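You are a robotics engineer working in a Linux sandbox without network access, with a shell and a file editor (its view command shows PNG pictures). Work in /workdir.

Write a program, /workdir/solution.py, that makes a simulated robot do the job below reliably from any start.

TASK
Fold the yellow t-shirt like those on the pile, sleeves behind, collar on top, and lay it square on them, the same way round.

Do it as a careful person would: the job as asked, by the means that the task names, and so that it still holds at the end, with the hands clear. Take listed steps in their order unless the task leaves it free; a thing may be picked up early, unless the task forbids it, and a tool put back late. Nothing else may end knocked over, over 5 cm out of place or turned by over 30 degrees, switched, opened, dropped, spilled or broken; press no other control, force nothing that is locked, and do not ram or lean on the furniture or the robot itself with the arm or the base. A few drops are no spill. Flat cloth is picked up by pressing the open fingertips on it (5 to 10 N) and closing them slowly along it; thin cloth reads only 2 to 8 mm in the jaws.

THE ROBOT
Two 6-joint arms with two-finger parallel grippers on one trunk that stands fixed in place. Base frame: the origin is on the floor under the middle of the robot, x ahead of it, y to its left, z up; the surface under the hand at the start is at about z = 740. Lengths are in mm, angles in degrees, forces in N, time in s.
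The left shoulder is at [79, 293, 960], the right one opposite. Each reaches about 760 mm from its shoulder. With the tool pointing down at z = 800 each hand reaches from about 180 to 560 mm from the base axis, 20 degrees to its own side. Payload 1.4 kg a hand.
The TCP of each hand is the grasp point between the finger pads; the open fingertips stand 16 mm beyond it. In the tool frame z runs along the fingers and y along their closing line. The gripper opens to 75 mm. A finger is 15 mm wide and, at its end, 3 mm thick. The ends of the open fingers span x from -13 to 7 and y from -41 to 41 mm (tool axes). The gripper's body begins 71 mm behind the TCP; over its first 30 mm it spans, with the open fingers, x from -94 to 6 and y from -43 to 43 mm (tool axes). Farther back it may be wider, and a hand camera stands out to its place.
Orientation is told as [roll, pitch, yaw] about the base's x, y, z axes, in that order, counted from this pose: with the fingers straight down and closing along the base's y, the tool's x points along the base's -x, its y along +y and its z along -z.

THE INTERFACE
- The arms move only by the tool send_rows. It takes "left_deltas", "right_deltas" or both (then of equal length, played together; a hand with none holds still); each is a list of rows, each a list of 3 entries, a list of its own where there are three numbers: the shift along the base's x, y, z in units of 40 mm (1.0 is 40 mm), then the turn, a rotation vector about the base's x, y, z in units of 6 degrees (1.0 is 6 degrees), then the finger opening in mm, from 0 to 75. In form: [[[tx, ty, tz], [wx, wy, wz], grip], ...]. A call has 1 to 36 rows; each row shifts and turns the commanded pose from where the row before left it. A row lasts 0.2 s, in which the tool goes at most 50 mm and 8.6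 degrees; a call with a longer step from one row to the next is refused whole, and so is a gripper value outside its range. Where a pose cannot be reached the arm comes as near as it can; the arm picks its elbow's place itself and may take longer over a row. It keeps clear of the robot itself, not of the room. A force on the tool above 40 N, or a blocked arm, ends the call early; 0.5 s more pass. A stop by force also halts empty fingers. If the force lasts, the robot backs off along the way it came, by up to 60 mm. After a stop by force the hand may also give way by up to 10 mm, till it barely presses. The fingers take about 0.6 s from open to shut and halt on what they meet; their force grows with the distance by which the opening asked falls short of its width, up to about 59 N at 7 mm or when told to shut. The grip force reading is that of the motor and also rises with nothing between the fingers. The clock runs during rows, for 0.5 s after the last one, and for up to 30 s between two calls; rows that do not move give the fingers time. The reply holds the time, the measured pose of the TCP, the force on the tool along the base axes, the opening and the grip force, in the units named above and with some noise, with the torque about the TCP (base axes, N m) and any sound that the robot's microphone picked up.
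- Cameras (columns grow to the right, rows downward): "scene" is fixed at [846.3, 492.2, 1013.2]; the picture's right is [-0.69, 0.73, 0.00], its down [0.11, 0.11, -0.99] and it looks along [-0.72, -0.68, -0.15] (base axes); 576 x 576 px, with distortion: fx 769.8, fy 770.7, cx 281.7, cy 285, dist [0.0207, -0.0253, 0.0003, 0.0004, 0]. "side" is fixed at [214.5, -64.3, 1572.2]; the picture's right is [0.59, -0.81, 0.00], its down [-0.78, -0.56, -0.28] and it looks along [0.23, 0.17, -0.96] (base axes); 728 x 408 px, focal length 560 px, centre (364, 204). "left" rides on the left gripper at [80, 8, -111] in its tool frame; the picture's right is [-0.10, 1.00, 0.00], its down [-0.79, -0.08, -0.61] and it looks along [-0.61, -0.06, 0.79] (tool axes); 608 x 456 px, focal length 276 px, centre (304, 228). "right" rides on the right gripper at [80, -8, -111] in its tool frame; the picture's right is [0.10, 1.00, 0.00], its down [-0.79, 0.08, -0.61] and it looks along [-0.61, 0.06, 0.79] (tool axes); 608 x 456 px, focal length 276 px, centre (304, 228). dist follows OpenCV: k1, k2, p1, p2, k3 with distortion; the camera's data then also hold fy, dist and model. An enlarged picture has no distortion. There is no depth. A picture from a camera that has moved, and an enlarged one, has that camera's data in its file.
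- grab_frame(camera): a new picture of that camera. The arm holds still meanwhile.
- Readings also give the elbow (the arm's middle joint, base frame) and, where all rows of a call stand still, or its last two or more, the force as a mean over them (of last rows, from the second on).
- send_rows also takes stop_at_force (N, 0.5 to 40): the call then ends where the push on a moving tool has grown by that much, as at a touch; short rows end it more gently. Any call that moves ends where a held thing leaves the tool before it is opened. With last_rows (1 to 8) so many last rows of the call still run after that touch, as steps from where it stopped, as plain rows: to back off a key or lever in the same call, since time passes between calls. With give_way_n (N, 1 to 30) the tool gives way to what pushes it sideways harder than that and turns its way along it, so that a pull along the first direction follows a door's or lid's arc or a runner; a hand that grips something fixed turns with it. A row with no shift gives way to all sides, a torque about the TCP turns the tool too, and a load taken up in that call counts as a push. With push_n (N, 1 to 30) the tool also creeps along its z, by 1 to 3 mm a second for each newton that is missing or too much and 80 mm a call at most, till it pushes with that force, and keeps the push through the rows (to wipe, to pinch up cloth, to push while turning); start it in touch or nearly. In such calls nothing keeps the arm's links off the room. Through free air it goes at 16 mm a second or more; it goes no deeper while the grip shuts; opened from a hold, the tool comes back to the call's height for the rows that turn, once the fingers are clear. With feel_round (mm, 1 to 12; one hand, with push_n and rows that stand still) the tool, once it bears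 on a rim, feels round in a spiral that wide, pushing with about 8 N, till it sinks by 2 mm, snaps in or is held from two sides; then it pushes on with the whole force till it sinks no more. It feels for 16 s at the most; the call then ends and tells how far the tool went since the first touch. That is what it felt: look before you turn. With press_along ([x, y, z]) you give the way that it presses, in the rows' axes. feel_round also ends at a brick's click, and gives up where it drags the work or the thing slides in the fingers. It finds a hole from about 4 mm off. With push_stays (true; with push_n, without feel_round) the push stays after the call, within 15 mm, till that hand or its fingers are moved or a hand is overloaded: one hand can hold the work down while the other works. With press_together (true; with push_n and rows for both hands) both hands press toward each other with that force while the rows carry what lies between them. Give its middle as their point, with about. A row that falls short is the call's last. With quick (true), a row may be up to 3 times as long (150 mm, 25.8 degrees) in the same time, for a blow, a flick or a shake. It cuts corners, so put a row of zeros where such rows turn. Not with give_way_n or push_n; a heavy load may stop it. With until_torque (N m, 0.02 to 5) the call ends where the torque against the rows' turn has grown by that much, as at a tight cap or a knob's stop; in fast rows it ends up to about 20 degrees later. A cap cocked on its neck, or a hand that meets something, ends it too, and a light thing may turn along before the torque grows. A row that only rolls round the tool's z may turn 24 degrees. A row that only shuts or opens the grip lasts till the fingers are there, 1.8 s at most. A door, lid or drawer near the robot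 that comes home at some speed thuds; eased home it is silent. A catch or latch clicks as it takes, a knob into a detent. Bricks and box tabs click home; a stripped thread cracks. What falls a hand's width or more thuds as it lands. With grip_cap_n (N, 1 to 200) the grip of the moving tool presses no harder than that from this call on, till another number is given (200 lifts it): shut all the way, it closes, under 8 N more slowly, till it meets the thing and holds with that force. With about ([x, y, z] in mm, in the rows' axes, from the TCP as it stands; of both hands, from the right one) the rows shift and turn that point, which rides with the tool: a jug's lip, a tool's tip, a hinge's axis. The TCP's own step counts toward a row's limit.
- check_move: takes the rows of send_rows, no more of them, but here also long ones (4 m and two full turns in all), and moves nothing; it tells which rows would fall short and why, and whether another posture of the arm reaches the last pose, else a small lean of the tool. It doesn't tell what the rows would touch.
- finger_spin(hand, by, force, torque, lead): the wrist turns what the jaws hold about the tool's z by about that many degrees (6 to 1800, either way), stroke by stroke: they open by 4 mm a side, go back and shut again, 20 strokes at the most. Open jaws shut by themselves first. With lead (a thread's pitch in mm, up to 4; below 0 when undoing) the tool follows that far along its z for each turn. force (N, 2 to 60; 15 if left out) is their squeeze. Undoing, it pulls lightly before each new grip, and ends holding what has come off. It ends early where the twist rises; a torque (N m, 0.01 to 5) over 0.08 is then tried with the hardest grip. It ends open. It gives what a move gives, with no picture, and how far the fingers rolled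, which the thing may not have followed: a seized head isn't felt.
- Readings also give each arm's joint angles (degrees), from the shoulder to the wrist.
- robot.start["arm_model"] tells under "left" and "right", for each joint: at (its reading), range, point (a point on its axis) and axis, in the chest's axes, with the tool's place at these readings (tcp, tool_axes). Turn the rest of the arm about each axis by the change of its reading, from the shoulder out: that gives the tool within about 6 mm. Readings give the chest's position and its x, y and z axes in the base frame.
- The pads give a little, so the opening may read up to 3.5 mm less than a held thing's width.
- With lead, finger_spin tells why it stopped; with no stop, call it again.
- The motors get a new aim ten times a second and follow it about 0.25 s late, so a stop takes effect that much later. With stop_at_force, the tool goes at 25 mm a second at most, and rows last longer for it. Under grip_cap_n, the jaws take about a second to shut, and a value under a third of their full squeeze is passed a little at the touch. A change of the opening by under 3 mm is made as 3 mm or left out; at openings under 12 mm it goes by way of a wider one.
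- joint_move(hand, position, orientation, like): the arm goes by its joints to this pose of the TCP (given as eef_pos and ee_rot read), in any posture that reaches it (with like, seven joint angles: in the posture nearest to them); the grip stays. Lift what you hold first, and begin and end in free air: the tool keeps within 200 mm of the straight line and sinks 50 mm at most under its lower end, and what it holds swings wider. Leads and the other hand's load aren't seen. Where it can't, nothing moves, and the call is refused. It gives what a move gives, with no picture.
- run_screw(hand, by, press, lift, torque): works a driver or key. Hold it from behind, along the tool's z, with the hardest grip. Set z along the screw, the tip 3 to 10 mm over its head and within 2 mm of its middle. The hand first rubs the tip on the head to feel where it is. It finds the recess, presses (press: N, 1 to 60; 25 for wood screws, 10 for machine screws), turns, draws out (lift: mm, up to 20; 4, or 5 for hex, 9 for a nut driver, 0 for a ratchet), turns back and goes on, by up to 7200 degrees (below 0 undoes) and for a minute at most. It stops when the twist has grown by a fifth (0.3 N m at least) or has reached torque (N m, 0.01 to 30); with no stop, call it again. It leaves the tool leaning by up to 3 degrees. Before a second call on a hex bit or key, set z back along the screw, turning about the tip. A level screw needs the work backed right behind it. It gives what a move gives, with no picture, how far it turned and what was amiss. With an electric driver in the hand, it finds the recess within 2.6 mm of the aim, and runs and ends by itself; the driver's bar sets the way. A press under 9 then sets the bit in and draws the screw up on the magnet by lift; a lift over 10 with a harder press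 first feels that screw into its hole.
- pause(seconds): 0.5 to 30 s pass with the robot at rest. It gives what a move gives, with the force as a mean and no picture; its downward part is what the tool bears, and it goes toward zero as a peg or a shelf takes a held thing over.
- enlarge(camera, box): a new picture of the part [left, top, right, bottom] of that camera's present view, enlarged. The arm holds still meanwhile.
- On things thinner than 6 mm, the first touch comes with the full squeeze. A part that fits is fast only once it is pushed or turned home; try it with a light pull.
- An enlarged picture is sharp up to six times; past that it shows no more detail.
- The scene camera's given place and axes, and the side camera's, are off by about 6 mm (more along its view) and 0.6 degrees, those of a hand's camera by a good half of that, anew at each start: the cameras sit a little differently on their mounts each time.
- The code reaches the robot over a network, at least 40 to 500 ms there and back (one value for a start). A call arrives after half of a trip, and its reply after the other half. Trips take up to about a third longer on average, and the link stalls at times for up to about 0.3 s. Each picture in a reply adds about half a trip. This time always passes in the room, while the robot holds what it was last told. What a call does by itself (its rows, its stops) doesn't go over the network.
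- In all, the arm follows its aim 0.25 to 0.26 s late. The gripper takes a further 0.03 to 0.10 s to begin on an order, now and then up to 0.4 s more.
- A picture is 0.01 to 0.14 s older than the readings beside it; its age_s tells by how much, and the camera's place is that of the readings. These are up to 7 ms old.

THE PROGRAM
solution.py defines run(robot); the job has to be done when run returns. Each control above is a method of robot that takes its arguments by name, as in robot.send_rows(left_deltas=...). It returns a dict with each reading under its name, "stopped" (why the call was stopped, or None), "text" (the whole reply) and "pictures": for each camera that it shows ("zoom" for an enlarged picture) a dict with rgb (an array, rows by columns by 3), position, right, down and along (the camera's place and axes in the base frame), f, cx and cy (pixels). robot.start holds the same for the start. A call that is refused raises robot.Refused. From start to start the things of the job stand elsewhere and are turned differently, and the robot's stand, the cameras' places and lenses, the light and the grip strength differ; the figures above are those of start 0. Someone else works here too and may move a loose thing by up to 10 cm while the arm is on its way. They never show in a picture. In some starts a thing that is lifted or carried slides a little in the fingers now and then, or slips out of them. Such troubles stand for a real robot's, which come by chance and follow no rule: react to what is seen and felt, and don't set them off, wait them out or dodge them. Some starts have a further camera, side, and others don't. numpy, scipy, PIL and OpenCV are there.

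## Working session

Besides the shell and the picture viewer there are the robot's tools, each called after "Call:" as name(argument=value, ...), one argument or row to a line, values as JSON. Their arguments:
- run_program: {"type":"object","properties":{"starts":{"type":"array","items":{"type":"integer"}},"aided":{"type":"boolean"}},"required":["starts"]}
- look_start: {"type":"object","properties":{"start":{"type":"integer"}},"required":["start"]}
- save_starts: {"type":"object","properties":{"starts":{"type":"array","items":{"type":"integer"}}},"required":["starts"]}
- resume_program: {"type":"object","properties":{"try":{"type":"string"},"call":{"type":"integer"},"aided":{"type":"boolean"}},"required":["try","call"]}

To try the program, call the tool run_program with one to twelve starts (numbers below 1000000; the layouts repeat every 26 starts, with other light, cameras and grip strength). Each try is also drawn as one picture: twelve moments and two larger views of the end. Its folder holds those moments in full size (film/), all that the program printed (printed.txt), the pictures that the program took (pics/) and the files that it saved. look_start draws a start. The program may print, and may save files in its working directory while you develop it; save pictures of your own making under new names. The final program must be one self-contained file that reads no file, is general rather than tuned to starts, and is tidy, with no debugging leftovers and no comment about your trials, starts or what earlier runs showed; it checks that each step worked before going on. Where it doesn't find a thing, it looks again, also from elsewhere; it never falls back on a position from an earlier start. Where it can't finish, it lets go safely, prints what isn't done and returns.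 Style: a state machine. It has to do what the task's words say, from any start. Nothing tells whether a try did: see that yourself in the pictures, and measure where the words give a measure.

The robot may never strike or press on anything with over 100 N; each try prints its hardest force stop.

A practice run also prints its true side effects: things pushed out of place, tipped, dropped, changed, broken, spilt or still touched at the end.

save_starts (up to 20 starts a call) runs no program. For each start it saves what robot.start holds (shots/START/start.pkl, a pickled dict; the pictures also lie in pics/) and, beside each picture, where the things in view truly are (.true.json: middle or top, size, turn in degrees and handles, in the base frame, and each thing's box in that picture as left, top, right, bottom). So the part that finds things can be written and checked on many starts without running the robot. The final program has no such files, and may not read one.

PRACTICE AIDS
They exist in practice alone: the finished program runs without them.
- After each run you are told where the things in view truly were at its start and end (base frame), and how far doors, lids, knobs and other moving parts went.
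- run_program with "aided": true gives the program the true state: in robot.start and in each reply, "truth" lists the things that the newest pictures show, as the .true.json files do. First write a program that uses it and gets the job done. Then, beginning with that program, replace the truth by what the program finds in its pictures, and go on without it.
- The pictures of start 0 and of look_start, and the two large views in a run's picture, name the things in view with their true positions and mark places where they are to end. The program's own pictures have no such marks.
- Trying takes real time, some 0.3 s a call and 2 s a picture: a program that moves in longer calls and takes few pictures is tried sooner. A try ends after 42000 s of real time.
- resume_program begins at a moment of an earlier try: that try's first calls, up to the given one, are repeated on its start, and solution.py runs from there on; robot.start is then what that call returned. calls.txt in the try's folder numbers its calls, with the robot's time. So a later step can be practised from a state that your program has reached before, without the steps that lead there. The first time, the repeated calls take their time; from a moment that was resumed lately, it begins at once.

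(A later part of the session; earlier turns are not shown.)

```bash
cd /workdir && cat src/c_skills.py
```

```text
# ---------------------------------------------------------------- looking

def shoot(rig, arm):
    return View(rig, arm, rig.robot.grab_frame(camera=arm.name)["pictures"][arm.name])


def look(rig, *stations):
    views = []
    for station in stations:
        rig.travel(station)
        views += [shoot(rig, arm) for arm in station]
    return views


def mirrored(rig, tip, yaw=0.0, pitch=0.0, middle=0.0):
    """A pose for the left hand and its mirror image for the right, fingers shut."""
    return {arm: Pose((tip[0], middle + arm.side * tip[1], tip[2]), attitude(0, pitch, arm.side * yaw), 0)
            for arm in rig.arms}


def vantage(arm, target, yaw, distance):
    """A pose whose camera has the target in the part of its picture that the fingers leave free."""
    across = heading(bearing(target - arm.points[0]) + 90)
    for lean in sorted(range(-20, 55, 5), key=abs):
        axes = turn(across, -lean) @ attitude(0, 0, yaw)
        camera = target - distance * (turn(axes[:, 1], -20) @ axes[:, 2])
        pose = Pose(camera - axes @ CAMERA, axes, 0)
        if arm.solve(pose, arm.zero, margin=6) is not None:
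            return pose
    raise Trouble(f"the {arm.name} camera cannot be brought over {np.round(target)}")


def look_across(rig, middle):
    """Views of cloth in front of the robot, by both hands from its two sides."""
    x, y = np.clip(middle[:2], (340, -60), (445, 60))
    return look(rig, *[mirrored(rig, (x + step, 115, 935), -90, -18, y) for step in (-35, 35)])


def look_round(rig, arm, middle):
    """Views of a folded shirt by one hand, from above its two sides."""
    out = bearing(middle - arm.points[0])
    first = 1 if wrap(bearing(-arm.goal.axes[:, 0]) - out) > 0 else -1
    stations = [{arm: vantage(arm, middle + step * heading(out), out + 80 * side, 330)}
                for side, step in ((first, -35), (first, 35), (-first, 35), (-first, -35))]
    other = rig.other(arm)
    if np.linalg.norm(other.goal.tip - rig.rest(other).tip) > 20:
        rig.travel({other: rig.rest(other), **stations[0]})
    return look(rig, *stations)


def doubt(rig, patch):
    """Ask for a new look at a shirt that seems to have moved, unless such a look has found it at this very place."""
    middle = patch.points[patch.mask].mean(0)
    if rig.doubted is None or np.linalg.norm(middle - rig.doubted) > 10:
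        rig.doubted = middle
        raise Trouble("the shirt does not seem to be where it was")


def confirm(rig, arm, patch):
    """From just above the shirt, make sure that it still lies where it was measured. Gives the view."""
    view = shoot(rig, arm)
    if patch.missing(view) > 0.18:
        doubt(rig, patch)
    return view


# ---------------------------------------------------------------- handling cloth

FRONT = 204.0                                   # a low camera nearer than this meets the robot's mount
HOLDS = np.array([(45, 125), (45, -125), (365, 135), (365, -135)])      # places to press on a flat shirt
HEM_CORNER, SLEEVE_END = (4, 171), (301, 239)   # where a flat shirt's side is pinched
BOTH_PLIES = 1.25                               # the jaws' least opening on a shirt's front and back together
HEM_ROLLS = (25, 45)                            # the hand rolls the hem over, from the pinch to laying it down
ARC_STEPS, ARC_LOOK, ARC_BACK = 22, 17, 8       # of the collar's arc: all, those up to a look, and where to start anew
BEND = 10                                       # the length of cloth that the round of the collar's fold takes up
COLLAR_WIPE = 25                                # how far the fingers stroke the shoulders as they let go
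JAWS, BEFORE, UNDER = 50, 22, 15                # scooping an edge: the opening, the finger's way outside and under it
BALANCE = 0.47                                  # the share of its length at which a folded shirt hangs level
# The hand's way over the pile, as (distance short of the place, height above the pile, lean of the tool).
ONTO_PILE = ((201, 25, 35), (131, 55, 25), (94, 88, 18), (56, 120, 12), (28, 88, 12), (5, 53, 14), (-12, 22, 18))


def touch(rig, poses, force):
    """Set the fingertips down on the poses from above and press with the force."""
    rig.go({arm: pose.but(22 * UP) for arm, pose in poses.items()})
    rig.settle(poses)
    rig.follow({arm: [pose.but(height * UP) for height in (18, 13, 9, 5, 2)]
                + [pose.but(press=share * force) for share in (0.2, 0.5, 0.8, 1)] for arm, pose in poses.items()})
    for _ in range(4):
        rise = {arm: arm.pose().tip[2] - arm.goal.tip[2] for arm in poses}
        off = [arm for arm in poses if abs(rise[arm]) > 1.5]
        if not off:
            return
        rig.follow({arm: [arm.goal.but(rise[arm] * UP)] for arm in off})


def press_along(rig, paths, force):
    """From above the paths' beginnings: press on the cloth, move it along them and lift off."""
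    touch(rig, {arm: path[0] for arm, path in paths.items()}, force)
    rig.follow({arm: [pose.but((arm.goal.tip[2] - path[0].tip[2]) * UP, press=force) for pose in path[1:]]
                for arm, path in paths.items()})
    rig.carry({arm: [arm.goal.but(height * UP, press=0) for height in (0, 8, 25, 55)] for arm in paths})


def hold_pairs(start, end):
    """Pairs of holds for sliding a flat shirt, those first that pull the cloth rather than push it."""
    grid = np.stack(np.meshgrid(np.arange(10, 440, 20.0), np.arange(-250, 251, 20.0)), -1).reshape(-1, 2)
    cloth = grid[[cv2.pointPolygonTest(np.float32(outline(PATTERN)), point, False) > 0 for point in grid.tolist()]]
    drag = start.local(end.point(*cloth.T)) - cloth
    drag /= np.linalg.norm(drag, axis=1)[:, None] + 1e-6
    centre = cloth.mean(0)
    load = np.r_[drag.mean(0), ((cloth - centre) * drag[:, ::-1]).mean(0) @ (1, -1)]

    def pushing(pair):
        a, b = pair - centre
        forces = np.linalg.lstsq([[1, 0, 1, 0], [0, 1, 0, 1], [-a[1], a[0], -b[1], b[0]]], load, rcond=None)[0]
        apart = (a - b) / np.linalg.norm(a - b)
        return min(sum(1.3 * np.linalg.norm(force) - force @ arm / np.linalg.norm(arm)
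                       for force, arm in ((forces[:2] + t * apart, a), (forces[2:] - t * apart, b)))
                   for t in np.linspace(-0.5, 1, 16))
    return sorted(HOLDS[[(0, 1), (2, 3), (2, 1), (0, 3), (2, 0), (1, 3)]], key=pushing)


def slide(rig, start, end, pairs):
    """Slide the shirt from one frame to another, each hand pressing on it, with the first pair in reach."""
    count = int(np.linalg.norm(start.point(*HOLDS.T) - end.point(*HOLDS.T), axis=1).max() / 12) + 2
    shift, spin = end.origin - start.origin, wrap(end.angle - start.angle)
    frames = [Frame(*(start.origin + t * shift)[:2], start.angle + t * spin) for t in np.r_[0, ease(count)]]

    def path(arm, hold, other, yaw, lean):
        taut = 3 * (hold - other) / np.linalg.norm(hold - other)
        tips = [frame.point(*(hold + taut * min(1, k / 3)), CLOTH) for k, frame in enumerate(frames)]
        if hold[0] < PATTERN[1, 0]:
            axes = [attitude(0, -lean, -arm.side * yaw)] * len(tips)
        else:
            axes = arm.leans([tip + 60 * UP for tip in tips], bearing(tips[-1] - arm.points[0]))
        return [Pose(tip, tool, 0) for tip, tool in zip(tips, axes)]

    for left, right in pairs:
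        for posture in ((80, 30), (80, 40), (0, -8), (45, 0)):
            try:
                paths = {rig.left: path(rig.left, left, right, *posture),
                         rig.right: path(rig.right, right, left, *posture)}
            except Trouble:
                continue
            above = {arm: poses[0].but(60 * UP) for arm, poses in paths.items()}
            if rig.allows({arm: [above[arm]] + [pose.but(-5 * UP, press=4) for pose in poses] + [poses[-1].but(50 * UP)]
                           for arm, poses in paths.items()}) and rig.tries(above):
                press_along(rig, paths, 4)
                return
    raise Trouble("the hands do not reach the shirt")


def shove(rig, arm, patch, start, end, spin):
    """Move a folded shirt under the two open fingertips, from start to end, and turn it on the way."""
    first, last = (bearing(point - arm.points[0]) for point in (start, end))
    count = int(max(abs(spin) / 6, np.linalg.norm(end - start) / 12)) + 2
    turned, shares = spin + np.clip(spin, -4.5, 4.5), np.r_[0, ease(count)]      # the cloth follows a little late
    yaws = ((first + last - turned) / 2 if abs(spin) > 30 else last - turned) + shares * turned
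    tips = [np.r_[(start + t * (end - start))[:2], TABLE + 8] for t in shares]
    path = [Pose(tip, tool, 75) for tip, tool in zip(tips, arm.leans(tips, yaws))]
    rig.travel({arm: path[0].but(85 * UP, grip=0)})
    confirm(rig, arm, patch)
    rig.follow({arm: [arm.goal.but(grip=75)]})
    press_along(rig, {arm: path}, 3)


def closing_line(pose, toward):
    """The direction along the jaws' closing line that points most nearly the given way."""
    return pose.axes[:, 1] * np.sign(pose.axes[:, 1] @ toward)


def astride(arm, edge, inward):
    """Open jaws across a flat edge: one finger bears on the table just outside it, the other on the cloth."""
    opening = 33
    tip = edge + heading(inward) * opening / 2
    axes = arm.leans([tip - 8 * UP, tip + 30 * UP] * 2, wrap(2 * (inward - 90)) / 2, -6)[1]
    return Pose(tip, turn(heading(inward + 90), -2.5) @ axes, opening)


def pinch(rig, grips):
    """Pinch up cloth, for {arm: (pose, inward)}: the inner finger stays and the outer one closes on it."""
    for _ in range(3):
        touch(rig, {arm: pose for arm, (pose, _) in grips.items()}, 6)
        rig.follow({arm: [arm.goal.but(shut / 2 * closing_line(pose, heading(inward)), grip=pose.grip - shut)
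                          for shut in pose.grip * np.arange(1, 9) / 8] for arm, (pose, inward) in grips.items()})
        grips = {arm: (pose.but((-3 if arm.holds() else 9) * heading(inward)), inward)
                 for arm, (pose, inward) in grips.items() if arm.gap < BOTH_PLIES}
        if not grips:
            return
        rig.follow({arm: [arm.goal.but(height * UP, grip=pose.grip, press=0) for height in (3, 6, 15, 22)]
                    for arm, (pose, _) in grips.items()})
    raise Trouble("the fingers do not get hold of the cloth")


def letting_go(pose, toward, wipe):
    """Open the jaws in a direction, wipe the pinched curl flat that way, and draw the hand back."""
    line = closing_line(pose, toward)
    path = [pose.but(k / 2 * line * (1, 1, 0) + abs(k / 2 * line[2]) * UP, grip=k, press=0) for k in (12, 18, 24)]
    level = line * (1, 1, 0) / np.linalg.norm(line[:2])
    path += [path[-1].but(t * wipe * level) for t in (0.2, 0.4, 0.6, 0.8, 1.0)]
    return path + [path[-1].but(k * (0.6 * UP - 0.5 * pose.axes[:, 2])) for k in (10, 28, 50)]


def carry_over(rig, paths, toward, steps=None):
    """Carry pinched cloth along the paths, or these steps of them. If a hand loses it, the other lays it back."""
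    try:
        rig.follow({arm: path if steps is None else [path[k] for k in steps] for arm, path in paths.items()})
    except Trouble:
        reached = [np.argmin([np.linalg.norm(pose.tip - arm.goal.tip) for pose in path])
                   for arm, path in paths.items() if arm.holds()]
        if reached:
            rig.follow({arm: [pose.but(8 * UP) for pose in path[min(reached)::-1]] for arm, path in paths.items()})
            rig.carry({arm: letting_go(arm.goal, -toward, 20) for arm in paths})
        raise


def take_side(rig, arm, frame, side, edge, pattern):
    """Pinch the shirt's side at edge, a (u, distance from the middle). Gives the frame as this hand finds it.

    With a pattern, the shirt is flat here and the hand's camera checks its place from close by."""
    point, other = frame.point(edge[0], side * edge[1], CLOTH), rig.other(arm)
    aside = {} if other.holds() else {other: Pose((400, other.side * 330, 900), attitude(), 0)}
    slants = frame.angle - side * np.array([59, 52, 44, 34, 24])
    for inward in slants:
        pose = astride(arm, point, inward)
        if (pose.tip + pose.axes @ CAMERA)[0] > FRONT or inward == slants[-1]:
            rig.travel({arm: pose.but(55 * UP, grip=0), **aside})
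            if rig.allows({arm: [pose, pose.but(-5 * UP - 6 * frame.u, press=6)]}):
                break
    shift = np.zeros(3)
    if pattern is not None:
        found, _, share = fit_shirt([shoot(rig, arm)], frame, pattern, False)
        if share > 0.08:
            shift = found.point(edge[0], side * edge[1], CLOTH) - point
        elif not other.holds():
            raise Trouble("the shirt does not seem to be where it was")
    pinch(rig, {arm: (pose.but(shift), inward)})
    return Frame(*(frame.origin + shift)[:2], frame.angle)


def flap_path(arm, frame, side, line, yaw, rolls, height, haste):
    """The arc on which a hand lays the cloth that it holds over a line, given as a distance from the middle.

    With haste above 1 the hand turns to its last yaw early, which keeps it farther from the other hand."""
    u, v = frame.local(arm.goal.tip) * (1, side)
    flap, shares = max(v - line, 15), ease(16)
    along, up = np.cos(np.pi * shares), np.sin(np.pi * shares)
    across = v + flap * (along - 1 - 0.15 * up) + 22 * shares        # with slack for the round of the fold
    heights = arm.goal.tip[2] + (0.8 * flap + 8) * up + height * shares
    tips = [frame.point(u, side * offset, z) for offset, z in zip(across, heights)]
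    first = bearing(turn(frame.u, -side * rolls[0]) @ arm.goal.axes[:, 1]) - 90
    axes = arm.leans(tips, first + np.minimum(haste * shares, 1) * wrap(frame.angle - side * yaw - first))
    return arm.within_reach([Pose(tip, turn(frame.u, side * np.interp(t, (0, 1), rolls)) @ tool, 0)
                             for t, tip, tool in zip(shares, tips, axes)])


def fold_side(rig, frame, side, hem, sleeve, lines, layer, pattern=None):
    """Fold one side in, by its hem, its sleeve or both; lines are the fold's distances from the middle there."""
    across, beside = (rig.right, rig.left) if side > 0 else (rig.left, rig.right)
    flaps = {}
    if hem is not None:
        found = take_side(rig, across, frame, side, hem, pattern)
        rig.go({across: across.goal.but(3 * UP, press=0, axes=turn(frame.u, side * HEM_ROLLS[0]) @ across.goal.axes)})
        if not across.holds():
            raise Trouble("the hem has slipped from the fingers")
        flaps[across] = found, side, lines[0], 10, HEM_ROLLS, 5
    if sleeve is not None:
        found = take_side(rig, beside, frame, side, sleeve, pattern)
        flaps[beside] = found, side, lines[1], 30, (0, 0), 16 + 8 * layer
    for haste in (1, 1.6, 2.6):
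        paths = {arm: flap_path(arm, *flap, haste) for arm, flap in flaps.items()}
        if rig.allows({arm: [pose.but((arm is across) * 8 * frame.u) for pose in path] for arm, path in paths.items()}):
            break
    carry_over(rig, paths, -side * frame.v)
    rig.carry({arm: letting_go(arm.goal, -side * frame.v, 38 if arm is beside else 0) for arm in paths})
    rig.carry(rig.route({arm: arm.goal.but(arm.side * 70 * frame.v + 20 * UP) for arm in paths}))


def collar_path(arm, held, strip, length, sideways, lean, roll):
    """The way of a hand that holds a shoulder: up, over and down at a slant, so that the strip rolls over itself."""
    frame, path = strip.frame, []
    first, v = frame.local(held.tip)
    last = Pose(0, turn(frame.v, -roll) @ attitude(0, -lean, frame.angle - arm.side * 80), 0)
    foot = strip.length - 2 * length + 35 - roll - lean        # where the falling leg would meet the table
    half = (first - foot) / 2
    for t in ease(ARC_STEPS):
        u = first + t * (foot + 26 - first)
        height = np.hypot(half, 60) - np.hypot(u - foot - half, 60)
        tip = frame.point(u, v + arm.side * min(8 * t, 2) + t * sideways, held.tip[2] + height)
        path.append(Pose(tip, held.toward(last, t).axes, 0))
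    return arm.within_reach(path)


def collar_paths(rig, held, strip, length, sideways):
    """The ways of both hands, leaning so that they keep clear of each other and of the robot."""
    frame, lean, roll = strip.frame, 27, 8
    for _ in range(6):
        paths = {arm: collar_path(arm, pose, strip, length, sideways, lean, roll) for arm, pose in held.items()}
        wholes = {arm: path + letting_go(path[-1], -frame.u, COLLAR_WIPE) for arm, path in paths.items()}
        hindrance = rig.hindrance({arm: [pose.but(-3 * arm.side * frame.v) for pose in wholes[arm]] for arm in held})
        if not hindrance:
            break
        lean, roll = (lean + 4, roll) if "other arm" in hindrance else (lean, roll - 4)
    return paths


def take_shoulders(rig, strip):
    """Pinch the strip by its two far corners. Gives how far to the left of the strip's axis their middle is."""
    frame, grips = strip.frame, {}
    _, right, left = np.median(strip.patch.sides(strip.length - 65, strip.length - 35), 0)
    for arm, v in ((rig.left, left - 12), (rig.right, right + 12)):
        edge = frame.point(np.median(strip.patch.ends(v - 7, v + 7)[:, 2]), v, CLOTH)
        inward = frame.angle - arm.side * 135
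        grips[arm] = astride(arm, edge - 5 * heading(inward), inward), inward
    rig.travel({arm: pose.but(45 * UP, grip=0) for arm, (pose, _) in grips.items()})
    for arm in rig.arms:
        confirm(rig, arm, strip.patch)
    rig.follow({arm: [arm.goal.but(grip=pose.grip)] for arm, (pose, _) in grips.items()})
    pinch(rig, grips)
    return (left + right) / 2


def fold_collar(rig, strip, length, offset):
    """Lay the shoulders on the hem, at an offset to the side, so that the shirt ends as long as asked.

    Before they come down, the hands look where the fold has formed; if it is off, they go back and lay it anew."""
    frame, sideways = strip.frame, offset - take_shoulders(rig, strip)
    held, asked, steps = {arm: arm.goal for arm in rig.arms}, length, range(ARC_LOOK)
    for _ in range(3):
        paths = collar_paths(rig, held, strip, asked, sideways)
        carry_over(rig, paths, -frame.u, steps)
        short = length - (strip.length - BEND - lower_length([shoot(rig, arm) for arm in rig.arms], frame))
        if not 4 < abs(short) < 60:
            break
        asked, steps = asked + np.clip(short, -18, 18), [*range(ARC_LOOK - 2, ARC_BACK, -1), *range(ARC_BACK, ARC_LOOK)]
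    carry_over(rig, paths, -frame.u, range(ARC_LOOK, ARC_STEPS))
    rig.carry({arm: letting_go(arm.goal, -frame.u, COLLAR_WIPE) for arm in rig.arms})


def leaning(arm, frame, tip, pitch, lean):
    """A pose at the tip that leans across the frame toward the other arm, and how much of that lean is out of reach."""
    for lack in range(0, 61, 3):
        pose = Pose(tip, turn(frame.u, arm.side * (lack - lean)) @ attitude(0, -pitch, frame.angle), 0)
        if arm.solve(pose, arm.zero, margin=6) is not None:
            break
    return pose, lack


def lower_finger(pose):
    return pose.tip - pose.grip / 2 * closing_line(pose, UP)


def skim(rig, arm, way, length):
    """From a touch of the table, move the lower fingertip along it, so lightly that it does not stick."""
    start = lower_finger(arm.pose())
    rig.follow({arm: [arm.goal.but((arm.pose().tip[2] + 1 - arm.goal.tip[2]) * UP, press=0)]})
    for done, aim in zip((0, 0.3, 0.55, 1, 1), (0.3, 0.55, 1, 1, 1)):
        moved = lower_finger(arm.pose()) - start
        stuck = moved @ way < done * length - 6
        if done == 1 and not stuck:
            break
        rise = 2.5 if stuck else np.clip(1 - moved[2], -4, 0)
        rig.go({arm: arm.goal.but((aim - done) * length * way + rise * UP)}, speed=5)


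def scoop(rig, arm, pose, way):
    """Slip the lower finger under the edge of a folded shirt and shut the jaws on it.

    The upper finger comes straight down, so that it does not shift the top layer against the others."""
    touch(rig, {arm: pose}, 2)
    if arm.pose().tip[2] > pose.tip[2] + 12:
        raise Trouble("the finger does not get down beside the shirt")
    skim(rig, arm, way, BEFORE + UNDER)
    dive = JAWS / 2 * closing_line(pose, UP) * (1, 1, -1)
    rig.follow({arm: [arm.goal.but(t * (dive + 8 * t * UP), grip=(1 - t) * JAWS) for t in np.arange(1, 9) / 8]})


def has_all_layers(rig, arm, frame, along, edge):
    """Whether a hand has lifted a folded shirt's whole edge: it is thick in the jaws, or the table is bare below."""
    if not 3 < arm.gap < 6.5:
        return arm.gap > 3
    view = shoot(rig, arm)
    under = frame.point(*np.meshgrid(along + np.arange(-10, 31, 5), edge - arm.side * np.arange(8, 21, 4)), CLOTH)
    return (view.cloth(view.project(under)) > 0.5).mean() < 0.5


def put_back(rig, arm, pose, way):
    """Lay a scooped edge down again, open the jaws upward and draw the lower finger out."""
    rig.go({arm: pose.but(3 * UP)}, speed=10)
    rig.follow({arm: [arm.goal.but(k / 2 * closing_line(pose, UP), grip=k) for k in (14, 22, 30)]})
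    rig.carry(rig.route({arm: arm.goal.but(15 * UP - 45 * way)}, speed=10))


def smooth_out(rig, arm, outward):
    """Open the jaws outward and stroke the edge that they held flat."""
    line = closing_line(arm.goal, outward) * (1, 1, 0)
    path = [arm.goal.but(k / 2 * line, grip=k) for k in (14, 22, 30)]
    path += [path[-1].but(t * (45 * outward - 5 * UP)) for t in np.arange(1, 7) / 6]
    rig.carry({arm: path + [path[-1].but(k * (UP + 0.4 * outward)) for k in (8, 20, 38, 60)]})


def draw_onto(rig, arm, package, pile, top):
    """Take the folded shirt by the side next to the pile, draw it up over the pile and lay it down.

    The shirt always trails at a slant: hanging, it would fall open, and flat, it would drag the pile along."""
    def stations(u, v, pitch):
        u += (pile.length - package.length) / 2
        return [leaning(arm, pile.frame, pile.frame.point(u, v - side * short, top + height), pitch, lean)
                for short, height, lean in ONTO_PILE]

    def near_edge(patch):
        return np.median(patch.sides(along - 15, along + 15)[:, 2 if side > 0 else 1])
    side, frame, along = arm.side, package.frame, BALANCE * package.length
    edge, way = near_edge(package.patch), -side * frame.v
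    room = abs(pile.frame.local(frame.point(along, edge))[1]) - pile.width / 2 - BEFORE
    lean = min(58, np.degrees(np.arctan2(room, top - TABLE + 25)))
    for pitch in range(0, 41, 5):
        pose, lack = leaning(arm, frame, frame.point(along, edge, TABLE + 20), pitch, lean)
        if lack < 4 and max(lack for _, lack in stations(along + 8, side * 60, pitch)) < 10:
            break
    beside = frame.point(along, edge + side * BEFORE, TABLE + 2)
    pose = Pose(beside + JAWS / 2 * closing_line(pose, UP), pose.axes, JAWS)
    rig.travel({arm: pose.but(70 * UP, grip=0)})
    if not abs(near_edge(Patch([confirm(rig, arm, package.patch)], frame, (along, 0), CLOTH)) - edge) < 20:
        doubt(rig, package.patch)
    scoop(rig, arm, pose, way)
    shut, (u, v) = arm.goal, frame.local(arm.pose().tip)
    rig.carry(rig.route({arm: leaning(arm, frame, frame.point(u, v + side * 10, TABLE + 58), pitch, 48)[0]}, speed=10))
    if not has_all_layers(rig, arm, frame, along, edge):
        put_back(rig, arm, shut, way)
        raise Trouble("the jaws do not hold all layers of the shirt")
    rig.carry(rig.route(*[{arm: pose} for pose, _ in stations(u, v, pitch)], speed=16))
    smooth_out(rig, arm, side * pile.frame.v)
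```

```bash
cd /workdir && cat src/d_job.py; cat dev/build.sh dev/ed.py dev/clean.py
```

```text
# ---------------------------------------------------------------- the job

TWIRL_REACH = 440.0                             # an upright hand turns freely within this radius
STAGE = 355.0                                   # the folded shirt waits this far beside the pile
FLAT_HEM, STRIP_HEM = 287.0, 242.0              # how far ahead the hem lies for folding the sides and the collar
NEAT = 25.0                                     # how far size and edges may be from those of the pile
MOST_VISITS, MOST_TROUBLES = 12, 3              # of one state


class Job:
    """The state machine. Each state looks or acts and returns the next one; None ends the job."""

    def __init__(self, robot):
        self.rig = Rig(robot)
        self.visits, self.troubles = Counter(), Counter()
        self.frame = self.pattern = None        # the shirt while it lies open
        self.pile = self.top = self.arm = None  # the pile, the print on its top and the arm next to it
        self.sides = []                         # the sides that are still to be folded in
        self.strip = self.package = None        # the shirt with its sides in, and fully folded
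        self.middle = self.angle = None         # where the folded shirt is expected
        self.views = []
        self.undone = "the shirt is not folded"

    def run(self):
        state = self.find_shirt
        while state is not None:
            name = state.__name__
            self.visits[name] += 1
            try:
                if self.visits[name] > MOST_VISITS:
                    raise Trouble("it does not get better")
                state = state()
            except Exception as trouble:       # also a refused call, or a measure with nothing to go on
                print(f"Trouble in {name}: {trouble}")
                self.troubles[name] += 1
                self.rig.withdraw()
                state = self.second_look(state) if self.troubles[name] < MOST_TROUBLES else None
        print(f"Not done: {self.undone}." if self.undone else "The shirt lies folded on the pile.")

    def second_look(self, state):
        """The state to go on with after trouble: the one that looks at what the troubled one works on."""
        return {self.centre_shirt: self.check_flat, self.fold_side: self.check_side, self.draw_in: self.check_strip,
                self.fold_collar: self.check_strip, self.line_up: self.check_package,
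                self.lay_on: self.draw_back}.get(state, state)

    def find_shirt(self):
        """Find the open shirt, and calibrate the arms and their cameras on its outline."""
        rig, wider = self.rig, 35 * self.troubles["find_shirt"]
        self.views = look(rig, *[mirrored(rig, (x, y + wider, z), yaw, pitch) for x, y, z, yaw, pitch in (
            (330, 165, 975, 0, 0), (400, 210, 955, -75, 0), (500, 170, 915, -30, -10),
            (330, 150, 885, 30, 0), (270, 150, 865, 0, 0))])
        balance(self.views)
        frame, likeness = match_pattern(Plan(self.views))
        if likeness < 0.55:
            raise Trouble("no open shirt is in sight")
        self.frame, self.pattern, share = fit_shirt(self.views, frame, PATTERN, True)
        for arm in rig.arms:
            arm.goal = arm.pose().but(grip=0)
        if share < 0.6:
            raise Trouble("the shirt's outline does not show")
        return self.find_pile if self.pile is None else self.centre_shirt

    def find_pile(self):
        """Find the pile in the views so far, or else by looking outward on both sides."""
        again = self.troubles["find_pile"]
        near = None if again else find_pile(self.views)
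        if near is None:
            self.views = look(self.rig, *[
                {arm: vantage(arm, np.array([x, arm.side * y, TABLE + 60]), arm.side * (yaw - 30 * again), 330)
                 for arm in self.rig.arms} for x, y, yaw in ((450, 400, 0), (400, 580, 45), (560, 560, 45))])
            near = find_pile(self.views)
        if near is None:
            raise Trouble("no pile is in sight")
        self.arm = self.rig.left if near[1] > 0 else self.rig.right
        self.measure_pile(near)
        self.sides = [self.arm.side, -self.arm.side]
        self.rig.travel({self.arm: self.rig.rest(self.arm)})
        return self.centre_shirt

    def measure_pile(self, near):
        views = look_round(self.rig, self.arm, np.r_[near[:2], TABLE + 62])
        mark = find_print(views, np.r_[near[:2], TABLE + 62])
        if mark is None:
            raise Trouble("the top of the pile does not show")
        pile = measure_folded(views, mark, mark[2] - 5)
        if pile.likeness < 0:
            raise Trouble("the collar on the pile does not show")
        self.pile, self.top = pile, mark

    def room(self, frame):
        """How much farther than needed the pile is from a flat shirt and from the fingers that pinch it."""
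        pile, flip = self.pile, (1, self.arm.side)

        def distance(points):
            offset = pile.frame.local(frame.point(*(points * flip).T)) - (pile.length / 2 - 8, 0)
            return np.linalg.norm(np.maximum(np.abs(offset) - (pile.length / 2, pile.width / 2), 0), axis=1).min()
        return min(distance(np.array([HEM_CORNER, SLEEVE_END])) - 30, distance(outline_samples(self.pattern)[0]) - 8)

    def centre_shirt(self):
        """Slide the shirt to where both hands reach its sides, with its sleeve clear of the pile."""
        away = -self.arm.side
        places = [Frame(FLAT_HEM, away * y, away * angle) for y, angle in ((8, 0), (16, 0), (18, 2), (20, 4), (22, 6))]
        wanted = next((frame for frame in places if self.room(frame) > 6), places[-1])
        along, across = np.abs(wanted.local(self.frame.origin))
        there = along < 15 and across < 22 and abs(wrap(self.frame.angle - wanted.angle)) < 4.5
        if there and self.room(self.frame) > min(self.room(wanted) - 10, 0) or self.visits["centre_shirt"] > 3:
            return self.fold_side
        slide(self.rig, self.frame, wanted, hold_pairs(self.frame, wanted))
        self.frame = wanted
        return self.check_flat

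    def check_flat(self):
        """See where the open shirt has got to."""
        views = look_across(self.rig, self.frame.point(220, 0))
        self.frame, _, share = fit_shirt(views, match_pattern(Plan(views))[0], self.pattern, False)
        return self.centre_shirt if share > 0.5 else self.find_shirt

    def fold_lines(self, side):
        """The fold's distances from the middle at the hem and at the sleeve, for the width of the pile.

        The hem is made a little narrower, so that the shoulders will cover it."""
        half = np.full(2, self.pile.width / 2)
        if side != self.arm.side:
            patch = Patch(self.views, self.frame, (200, 0))
            folded = [np.median(np.abs(patch.sides(*zone)[:, 1 if side > 0 else 2])) for zone in ((15, 90), (290, 370))]
            half -= 0.5 * np.clip(folded - half, -20, 20)
        return half + (-1, 12 if side == self.arm.side else 14)

    def fold_side(self):
        """Fold the next side in, with its sleeve, onto the shirt's back."""
        side, layer = self.sides[0], 2 - len(self.sides)
        fold_side(self.rig, self.frame, side, HEM_CORNER, SLEEVE_END, self.fold_lines(side), layer, self.pattern)
        return self.check_side

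    def check_side(self):
        """Look at the side in hand: fold it again if it is flat, tuck in what sticks out, or go on."""
        side, layer = self.sides[0], 2 - len(self.sides)
        self.views = look_across(self.rig, self.frame.point(220, 0))
        frame, _, share = fit_shirt(self.views, self.frame, self.pattern, False)
        if share > 0.3:
            self.frame = frame
        elif layer == 0:
            return self.find_shirt
        u, right, left = Patch(self.views, self.frame, (200, 0)).sides(8, 420).T
        out = left if side > 0 else -right
        if out[u < 60].max(initial=0) > PATTERN[0, 1] - 12 and out.max() > PATTERN[3, 1] - 25:
            return self.fold_side
        loose = []
        for zone in (u < 150, u > 200):
            farthest = out[zone].max(initial=0)
            places = u[zone & (out > farthest - 8)]
            loose.append((places[len(places) // 4], farthest + 3) if farthest > self.pile.width / 2 + 32 else None)
        if any(loose) and self.visits["tuck", side] < 2:
            self.visits["tuck", side] += 1
            fold_side(self.rig, self.frame, side, *loose, self.fold_lines(side), 1)
            return self.check_side
        self.sides.pop(0)
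        if self.sides:
            return self.fold_side
        self.strip = Folded(self.views, self.frame.point(220, 0), self.frame.angle, CLOTH, 300)
        return self.draw_in

    def draw_in(self):
        """Draw the strip nearer, so that the hands reach its shoulders."""
        frame = self.strip.frame
        hem, collar = frame.origin[1], frame.point(self.strip.length, 0)[1]
        if abs(collar) < 22 and abs(frame.angle) < 3.5:
            wanted, holds = Frame(STRIP_HEM, np.clip(hem, -15, 15), frame.angle), [(60, 60), (60, -60)]
        else:
            wanted, holds = Frame(STRIP_HEM, 0, 0), [(320, 0), (60, 0)][::1 if collar > 0 else -1]
        slide(self.rig, frame, wanted, [np.array(holds)])
        self.frame = wanted
        return self.check_strip

    def check_strip(self):
        """Measure the strip; if its collar is already folded over, go on to that."""
        self.views = look_across(self.rig, self.frame.point(220, 0))
        self.strip = Folded(self.views, self.frame.point(220, 0), self.frame.angle, CLOTH, 300)
        if self.strip.length < 1.5 * self.pile.length:
            self.middle, self.angle = self.frame.point(self.pile.length / 2 - 15, 0), self.frame.angle + 180
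            return self.check_package
        self.frame = self.strip.frame
        return self.fold_collar

    def fold_collar(self):
        """Fold the strip to the length of the pile, and as nearly in half as that allows."""
        length = np.clip((self.strip.length - BEND) / 2, self.pile.length - 8, self.pile.length + 8)
        fold_collar(self.rig, self.strip, length, 8 * self.arm.side)
        self.middle, self.angle = self.frame.point(self.pile.length / 2 - 15, 0), self.frame.angle + 180
        return self.check_package

    def check_package(self):
        """Measure the folded shirt; if it is still a strip, go back to that."""
        middle = np.r_[self.middle[:2], PACKAGE + 12]
        self.package = measure_folded(look_round(self.rig, self.arm, middle), middle, PACKAGE, self.angle)
        if self.package.length > 1.5 * self.pile.length:
            return self.check_strip
        self.middle, self.angle = self.package.middle(), self.package.frame.angle
        self.undone = "the folded shirt is not on the pile"
        return self.line_up

    def stage(self):
        """The place beside the pile from which the folded shirt is drawn onto it."""
        place = self.pile.frame.point(self.pile.length / 2, -self.arm.side * STAGE)
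        too_far = np.clip(np.linalg.norm((place - self.arm.points[0])[:2]) - 520, 0, 50)
        return place + (max(305 - place[0], 0) - too_far) * self.pile.frame.u

    def line_up(self):
        """Turn the folded shirt the same way round as the pile and bring it beside it."""
        arm, place = self.arm, self.stage()
        spin = wrap(self.pile.frame.angle - self.angle)
        along, across = np.abs(self.pile.frame.local(place) - self.pile.frame.local(self.middle))
        patience = 1 + 0.5 * max(self.visits["line_up"] - 3, 0)
        if abs(spin) < 9 * patience and along < 25 * patience and across < 28 * patience:
            return self.check_pile
        if abs(spin) > 30:
            offset = (place - arm.points[0]) * (1, 1, 0)
            place = place - offset * max(1 - TWIRL_REACH / np.linalg.norm(offset), 0)
            swing = bearing(offset) - bearing(self.middle - arm.points[0])
            spin = swing + wrap(spin - swing)
        shove(self.rig, arm, self.package.patch, self.middle, place, spin)
        self.middle, self.angle = place, self.pile.frame.angle
        return self.check_package

    def check_pile(self):
        """Make sure that the pile is still where it was."""
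        before = self.pile
        self.measure_pile(before.middle())
        shift = np.linalg.norm(self.pile.middle() - before.middle())
        spin = wrap(self.pile.frame.angle - before.frame.angle)
        return self.check_package if shift > 12 or abs(spin) > 5 else self.lay_on

    def lay_on(self):
        """Lay the folded shirt on the pile."""
        draw_onto(self.rig, self.arm, self.package, self.pile, self.top[2])
        return self.inspect

    def draw_back(self):
        """Find a shirt that has not got onto the pile, and draw it clear by the side that lies on the table."""
        pile, away = self.pile, -self.arm.side
        between = pile.length / 2, away * (STAGE - 80)
        views = look_round(self.rig, self.arm, pile.frame.point(*between, PACKAGE + 12))
        beside = sorted((away * (pile.width / 2 + 25), away * (STAGE + 200)))
        patch = Patch(views, pile.frame, between, PACKAGE, ((-100, pile.length + 100), beside))
        u, right, left = np.median(patch.sides(-np.inf, np.inf), 0)
        middle = (left if away > 0 else right) - away * self.package.width / 2
        if abs(middle) < STAGE - 60:
            hold = away * (self.package.width / 2 - 55)
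            start, end = pile.frame.point(u, middle + hold), pile.frame.point(u, away * STAGE + hold)
            shove(self.rig, self.arm, patch, start, end, 0)
            middle = away * STAGE
        self.middle = pile.frame.point(u, middle)
        return self.check_package

    def inspect(self):
        """See that the shirt lies on top, with its print over that of the pile and its edges on the pile's."""
        pile, middle = self.pile, np.r_[self.pile.middle()[:2], self.top[2] + 22]
        views = look_round(self.rig, self.arm, middle)
        patch = Patch(views, pile.frame, (110, 0), self.top[2] + 8, ((-120, 340), (-220, 220)))
        right, left = np.median(patch.sides(20, pile.length - 45)[:, 1:], 0) * (-1, 1) - pile.width / 2
        near, far = -np.median(patch.ends(-60, 60)[:, 1]), patch.collar()[0] - pile.length
        mark = find_print(views, middle)
        if max(right, left) > 80 or (mark is not None and mark[2] < self.top[2] + 12):
            return self.draw_back
        if mark is None or max(right, left, near, far, *np.abs(mark - self.top)[:2]) > NEAT:
            self.undone = "the folded shirt does not lie square on the pile"
        elif max(abs(self.package.length - pile.length), abs(self.package.width - pile.width)) > NEAT:
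            self.undone = "the shirt on the pile is not folded to the size of the others"
        else:
            self.undone = None
        return self.finish

    def finish(self):
        self.rig.travel({arm: self.rig.rest(arm) for arm in self.rig.arms})


def run(robot):
    Job(robot).run()
#!/bin/bash
# usage: build.sh [variant files]  -> /workdir/solution.py ; without arguments the clean program
cd /workdir
if [ $# -gt 0 ]; then cat src/[a-y]_*.py dev/hook.py "$@" > ${TARGET:-solution.py}; else cat src/[a-y]_*.py > ${TARGET:-solution.py}; fi
python3 -m py_compile ${TARGET:-solution.py}
def sub(path, old, new):
    s = open(path).read()
    assert s.count(old) == 1, (path, old, s.count(old))
    open(path, 'w').write(s.replace(old, new))
A, B, C, D, H = ('/workdir/' + p for p in ('src/a_motion.py', 'src/b_vision.py', 'src/c_skills.py', 'src/d_job.py', 'dev/hook.py'))
"""clean.py RUN [starts]: crops of the last hand pictures of a clean run (two per start)"""
import sys; sys.path.insert(0,'/workdir/dev')
from sheet import *
ims=[]
for d in dirs(sys.argv[1],sys.argv[2:]):
    P=sorted(glob.glob(d+'/pics/*_right.png'))
    for p in (P[-3],P[-2]):
        im=cv2.imread(p); y=(yellowness(im[...,::-1].copy())>0.36).astype(np.uint8); y[230:]=0
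        n,lab,st,c=cv2.connectedComponentsWithStats(y); k=1+st[1:,4].argmax(); x=int(np.clip(c[k][0],140,468)); t=int(np.clip(c[k][1]-115,0,200))
        ims.append(label(np.ascontiguousarray(im[t:t+230,x-140:x+140]),d.split('start')[1]))
cv2.imwrite('/workdir/dev/v.jpg',grid([ims[k:k+6] for k in range(0,len(ims),6)]),[cv2.IMWRITE_JPEG_QUALITY,88])
```

```bash
cd /workdir && ls runs/045_start2888 runs/045_start2888/pics runs/045_start2888/film; cat runs/045_start2888/printed.txt; tail -n 90 runs/045_start2888/calls.txt | cut -c1-200; cat dev/hook.py dev/v0.py
```

```text
runs/045_start2888:
calls.txt
film
film.png
pics
printed.txt
solution.py

runs/045_start2888/film:
00_0s.png
01_18s.png
02_46s.png
03_62s.png
04_82s.png
05_108s.png
06_129s.png
07_161s.png
08_195s.png
09_232s.png
10_289s.png
11_330s.png

runs/045_start2888/pics:
000_left.json
000_left.png
000_right.json
000_right.png
000_scene.json
000_scene.png
000_side.json
000_side.png
003_left.json
003_left.png
004_right.json
004_right.png
008_left.json
008_left.png
009_right.json
009_right.png
012_left.json
012_left.png
013_right.json
013_right.png
017_left.json
017_left.png
018_right.json
018_right.png
021_left.json
021_left.png
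022_right.json
022_right.png
028_right.json
028_right.png
031_right.json
031_right.png
035_right.json
035_right.png
038_right.json
038_right.png
056_left.json
056_left.png
057_right.json
057_right.png
061_left.json
061_left.png
062_right.json
062_right.png
067_left.json
067_left.png
079_right.json
079_right.png
095_left.json
095_left.png
096_right.json
096_right.png
099_left.json
099_left.png
100_right.json
100_right.png
105_right.json
105_right.png
117_left.json
117_left.png
133_left.json
133_left.png
134_right.json
134_right.png
137_left.json
137_left.png
138_right.json
138_right.png
153_left.json
153_left.png
154_right.json
154_right.png
157_left.json
157_left.png
158_right.json
158_right.png
162_left.json
162_left.png
163_right.json
163_right.png
174_left.json
174_left.png
175_right.json
175_right.png
179_left.json
179_left.png
180_right.json
180_right.png
188_right.json
188_right.png
191_right.json
191_right.png
194_right.json
194_right.png
197_right.json
197_right.png
201_right.json
201_right.png
211_right.json
211_right.png
214_right.json
214_right.png
217_right.json
217_right.png
221_right.json
221_right.png
224_right.json
224_right.png
236_right.json
236_right.png
239_right.json
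239_right.png
242_right.json
242_right.png
246_right.json
246_right.png
249_right.json
249_right.png
261_right.json
261_right.png
264_right.json
264_right.png
267_right.json
267_right.png
270_right.json
270_right.png
274_right.json
274_right.png
277_right.json
277_right.png
280_right.json
280_right.png
283_right.json
283_right.png
287_right.json
287_right.png
298_right.json
298_right.png
304_right.json
304_right.png
307_right.json
307_right.png
310_right.json
310_right.png
313_right.json
313_right.png
Not done: the folded shirt does not lie square on the pile.
191 218.9 s send_rows
192 219.0 s grab_frame
193 219.4 s check_move
194 222.0 s send_rows
195 222.1 s grab_frame
196 223.5 s send_rows
197 224.7 s send_rows
198 225.7 s send_rows
199 226.7 s send_rows
200 229.1 s send_rows
201 229.9 s send_rows
202 232.1 s send_rows
203 233.6 s send_rows
204 233.7 s check_move
205 236.3 s send_rows
206 236.4 s grab_frame
207 236.6 s check_move
208 237.6 s send_rows
209 237.7 s grab_frame
210 237.8 s check_move
211 243.7 s send_rows
212 243.8 s grab_frame
213 243.9 s check_move
214 245.0 s send_rows
215 245.1 s grab_frame
216 245.5 s check_move
217 248.7 s send_rows
218 248.8 s grab_frame
219 249.7 s send_rows
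220 250.9 s send_rows
221 251.9 s send_rows
222 253.0 s send_rows
223 255.4 s send_rows
224 256.2 s send_rows
225 258.6 s send_rows
226 260.1 s send_rows
227 260.3 s check_move
228 263.5 s send_rows
229 263.6 s grab_frame
230 263.8 s check_move
231 264.8 s send_rows
232 264.9 s grab_frame
233 265.1 s check_move
234 270.9 s send_rows
235 271.0 s grab_frame
236 271.2 s check_move
237 272.2 s send_rows
238 272.3 s grab_frame
239 272.8 s check_move
240 275.2 s send_rows
241 275.3 s grab_frame
242 275.5 s check_move
243 276.5 s send_rows
244 276.6 s grab_frame
245 276.8 s check_move
246 282.6 s send_rows
247 282.7 s grab_frame
248 282.9 s check_move
249 283.9 s send_rows
250 284.0 s grab_frame
251 285.4 s check_move
252 289.0 s send_rows
253 289.1 s grab_frame
254 290.2 s send_rows
255 291.2 s send_rows
256 292.2 s send_rows
257 294.6 s send_rows
258 295.4 s send_rows
259 296.6 s send_rows
260 297.6 s send_rows
261 299.0 s send_rows
262 301.2 s send_rows
263 303.1 s send_rows
264 303.2 s grab_frame
265 310.3 s send_rows
266 313.6 s send_rows
267 313.7 s check_move
268 317.0 s send_rows
269 317.1 s grab_frame
270 317.2 s check_move
271 318.2 s send_rows
272 318.3 s grab_frame
273 318.5 s check_move
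274 324.4 s send_rows
275 324.5 s grab_frame
276 324.6 s check_move
277 325.8 s send_rows
278 325.8 s grab_frame
279 326.1 s check_move
280 329.5 s send_rows


# ---- development harness
import os, glob, pickle, time, traceback
START = int(os.path.basename(os.getcwd()).split('start')[1].split('_')[0]) if 'start' in os.path.basename(os.getcwd()) else 0
OUT = open('out.txt', 'w', buffering=1)
np.set_printoptions(linewidth=200, formatter={'float': lambda v: '%.1f' % v})
def say(*a): print(*a, file=OUT)
RESUME = None; STOP = None; TRACE = (); SNAPS = {}
class Halt(BaseException): pass
class Spy:
    def __init__(s, robot): s.r = robot; s.start = robot.start; s.n = 0; s.truth = {}; s.clock = 0; s.note(robot.start); s.state = ''; s.k = 0
    def note(s, r):
        for t in r.get('truth') or []:
            if 'own_corners' in t: s.truth['shirt'] = t
            elif 'folded' in t['name'] and t['centre'][2] > 785: s.truth['pile'] = t
    def tell(s, label):
        t = s.truth.get('shirt')
        if t: say('TRUTH', label, dict(c=np.array(t['own_corners']).round().astype(int).tolist(), neck=t['neck'], top=t['top_z'], centre=t.get('centre'), size=t.get('size'), pile=[s.truth.get('pile', {}).get(k) for k in ('centre', 'yaw')]))
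    def snap(s, cam, name):
        try: p = s.grab_frame(camera=cam)['pictures'][cam]['rgb']
        except Exception: return
        cv2.imwrite('s_%03d_%s.jpg' % (s.n, name), p[..., ::-1])
    def zoom(s, rig, arm, name):
        x, y = s.box; p = s.enlarge(camera=arm.name, box=[x - 90, y - 70, x + 90, y + 70])['pictures']['zoom']['rgb']
        cv2.imwrite('s_%03d_%s.jpg' % (s.n, name), p[::-1, ::-1, ::-1])
    def __getattr__(s, name):
        f = getattr(s.r, name)
        if name == 'Refused': return f
        def call(**k):
            r = f(**k); s.n += 1; s.note(r)
            if name in ('send_rows', 'joint_move', 'pause'):
                s.clock = r['clock']
                say('  #%d %s t=%.1f' % (s.n, name[:5], r['clock']), *['%s %s %s g%.1f F%s' % (h[0], np.array(r[h + '_eef_pos']), np.array(r[h + '_ee_rot']), r[h + '_finger_gap'], np.array(r[h + '_ft_force'])) for h in ('left', 'right') if h + '_deltas' in k or k.get('hand') == h], r['stopped'] or '', [r[x] for x in r if 'reach' in x] or '')
            if name == 'check_move' and 'every row is in reach' not in r['text']: say('  #%d check' % s.n, r['text'][:260].replace('\n', ' '))
            return r
        return call
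def freeze(o):
    if isinstance(o, Arm): return ('arm', o.name)
    if isinstance(o, (Frame, Pose, Folded, Patch, View)): return ('obj', type(o).__name__, {k: freeze(v) for k, v in o.__dict__.items() if k != 'yellow'})
    if isinstance(o, list): return [freeze(x) for x in o]
    return o
def thaw(o, rig):
    if isinstance(o, tuple) and len(o) and isinstance(o[0], str):
        if o[0] == 'arm': return getattr(rig, o[1])
        if o[0] == 'obj':
            c = globals()[o[1]]; x = c.__new__(c); x.__dict__.update({k: thaw(v, rig) for k, v in o[2].items()})
            if o[1] == 'View': x.yellow = yellowness(x.rgb)
            return x
    if isinstance(o, list): return [thaw(x, rig) for x in o]
    return o
def keep(name, V):
    pickle.dump([(v.arm.name, v.q, v.arm.errors, v.rgb, v.focal, v.centre, v.mount_place, v.mount_axes, v.clear.astype(np.uint8)) for v in V], open('v_%s.pkl' % name, 'wb'))
def report(s, f, label):
    if 'pile' not in s.truth: return
    t, p = s.truth['shirt'], s.truth['pile']; L = lambda q: (f.frame.local(np.array(q, float)) - (f.length / 2, 0)).round().astype(int).tolist()
    say('REP', label, 'hem', L(t['own_corners'][:2]), 'slv', L(t['own_corners'][2:]), 'neck', L(t['neck']), 'c', L(t['centre']), 'top', int(t['top_z']), *(('pile', L(p['centre']), '%.0f' % wrap(p['yaw'] + 90 - f.frame.angle)) if label != 'package' else ()))
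def overhang(job, views):
    pile = job.pile; patch = Patch(views, pile.frame, (110, 0), job.top[2] + 8, ((-120, 340), (-220, 220)))
    right, left = np.median(patch.sides(20, pile.length - 45)[:, 1:], 0) * (-1, 1) - pile.width / 2
    return np.array([-np.median(patch.ends(-60, 60)[:, 1]), patch.collar()[0] - pile.length, right, left])
def mark_of(job, views):
    m = find_print(views, np.r_[job.pile.middle()[:2], job.top[2] + 22])
    return None if m is None else np.r_[job.pile.frame.local(m) - job.pile.frame.local(job.top), m[2] - job.top[2]]
def brief(p): return None if p is None else '%s %.1f L %.0f W %.0f neck %.0f like %.1f' % (p.middle()[:2], p.frame.angle, p.length, p.width, 0, p.likeness)
def after(name, call):
    f = globals()[name]
    def g(*a, **k):
        r = f(*a, **k); call(r, *a, **k); return r
    globals()[name] = g
def looked(V, rig, *a):
    s = rig.robot; s.V = V; s.k += 1; keep('%02d_%s' % (s.k, s.state), V); s.tell('%02d_%s' % (s.k, s.state))
after('look', looked)
after('fit_shirt', lambda r, *a: say('FIT', r[0].origin[:2], '%.1f share %.2f' % (r[0].angle, r[2])))
after('pinch', lambda r, rig, g: say('PINCH', [(a.name, a.gap) for a in g]))
after('scoop', lambda r, rig, arm, *a: (say('SCOOP', arm.gap, arm.goal.tip)))
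_missing = Patch.missing
def missing(p, v): r = _missing(p, v); say('MISSING %.2f' % r); return r
Patch.missing = missing
_smooth = smooth_out
def smooth_out(rig, arm, outward):
    say('NOTE lag', Frame(0, 0, bearing(outward) + 90).local(arm.pose().tip - arm.goal.tip), '%.1f' % (arm.pose().tip[2] - arm.goal.tip[2])); _smooth(rig, arm, outward)
after('has_all_layers', lambda r, rig, arm, *a: say('LAYERS', r, arm.gap))
after('collar_path', lambda r, arm, held, strip, length, sideways, lean, roll: arm.side > 0 and say('COLLAR', lean, roll, '%.0f' % length))
after('lower_length', lambda r, V, f: (say('LOWER', r), keep('lower%d' % len(glob.glob('v_lower*')), V)))
_follow = Rig.follow
def follow(rig, paths, **k):
    s = rig.robot
    _follow(rig, paths, **k)
    if s.state in TRACE and s.state != 'lay_on' and any(a.gap > 0.6 and a.goal.grip in (0, 24, 30) for a in paths): s.snap('scene', s.state); s.tell('trace')
Rig.follow = follow
def watched(name):
    f = getattr(Job, name)
    def state(job):
        s = job.rig.robot; s.state = name; say('STATE', name, 'call', s.n, 't %.0f' % s.clock)
        data = dict(state=name, k=s.k, job={k: freeze(v) for k, v in job.__dict__.items() if k not in ('rig', 'views', 'find_shirt')}, views=freeze(job.views) if name == 'fold_side' and len(job.sides) == 1 else [],
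                    arms={a.name: {k: freeze(v) for k, v in a.__dict__.items()} for a in job.rig.arms})
        pickle.dump(data, open('st_%03d_%s.pkl' % (s.n, name), 'wb'))
        if STOP and STOP(job, name): raise Halt()
        try: r = f(job)
        except Exception as e: say('TROUBLE', name, repr(e)); say([t.name for t in traceback.extract_tb(e.__traceback__)][2:]); raise
        if name in ('find_pile', 'check_pile'): say('PILE', brief(job.pile), job.top[2])
        if name in ('check_strip',) or r is not None and r.__name__ == 'draw_in': say('STRIP', brief(job.strip), job.strip.patch.sides(10, 420)[::25, 1:].T.astype(int).tolist())
        if name == 'check_package': say('PACKAGE', brief(job.package))
        if name == 'inspect': say('OVERHANG', overhang(job, s.V)); say('MARK', mark_of(job, s.V)); report(s, job.pile, 'final')
        if name == 'check_package': report(s, job.package, 'package')
        if name == 'find_shirt': say('ERRORS', job.rig.left.errors, job.rig.right.errors)
        return r
    state.__name__ = name; setattr(Job, name, state)
for _n in [k for k, v in vars(Job).items() if callable(v) and k not in ('__init__', 'run', 'second_look', 'measure_pile', 'fold_lines', 'stage') and v.__code__.co_argcount == 1]: watched(_n)
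def variant(k): pass
def run(robot):
    spy = Spy(robot); variant(START // 26); job = None
    if RESUME and type(robot).__name__ != 'Dry':
        folder, call = RESUME(robot.start); path = sorted(glob.glob('/workdir/runs/%s/st_%03d_*.pkl' % (folder, call)), key=os.path.getmtime)[0]; data = pickle.load(open(path, 'rb'))
        spy.start = {**pickle.load(open('/workdir/shots/%d/start.pkl' % (START % 26), 'rb')), **robot.start}; spy.n = call; spy.k = data['k']
        job = Job(spy)
        for a in job.rig.arms: a.__dict__.update({k: thaw(v, job.rig) for k, v in data['arms'][a.name].items()}); a.read(robot.start)
        job.__dict__.update({k: thaw(v, job.rig) for k, v in data['job'].items()}); job.views = thaw(data['views'], job.rig)
        job.visits[data['state']] -= 1; job.find_shirt = getattr(job, data['state'])
    try: (job or Job(spy)).run()
    except Halt: pass
    except Exception as e: say(traceback.format_exc()); print('CRASH', repr(e)[:150])
```

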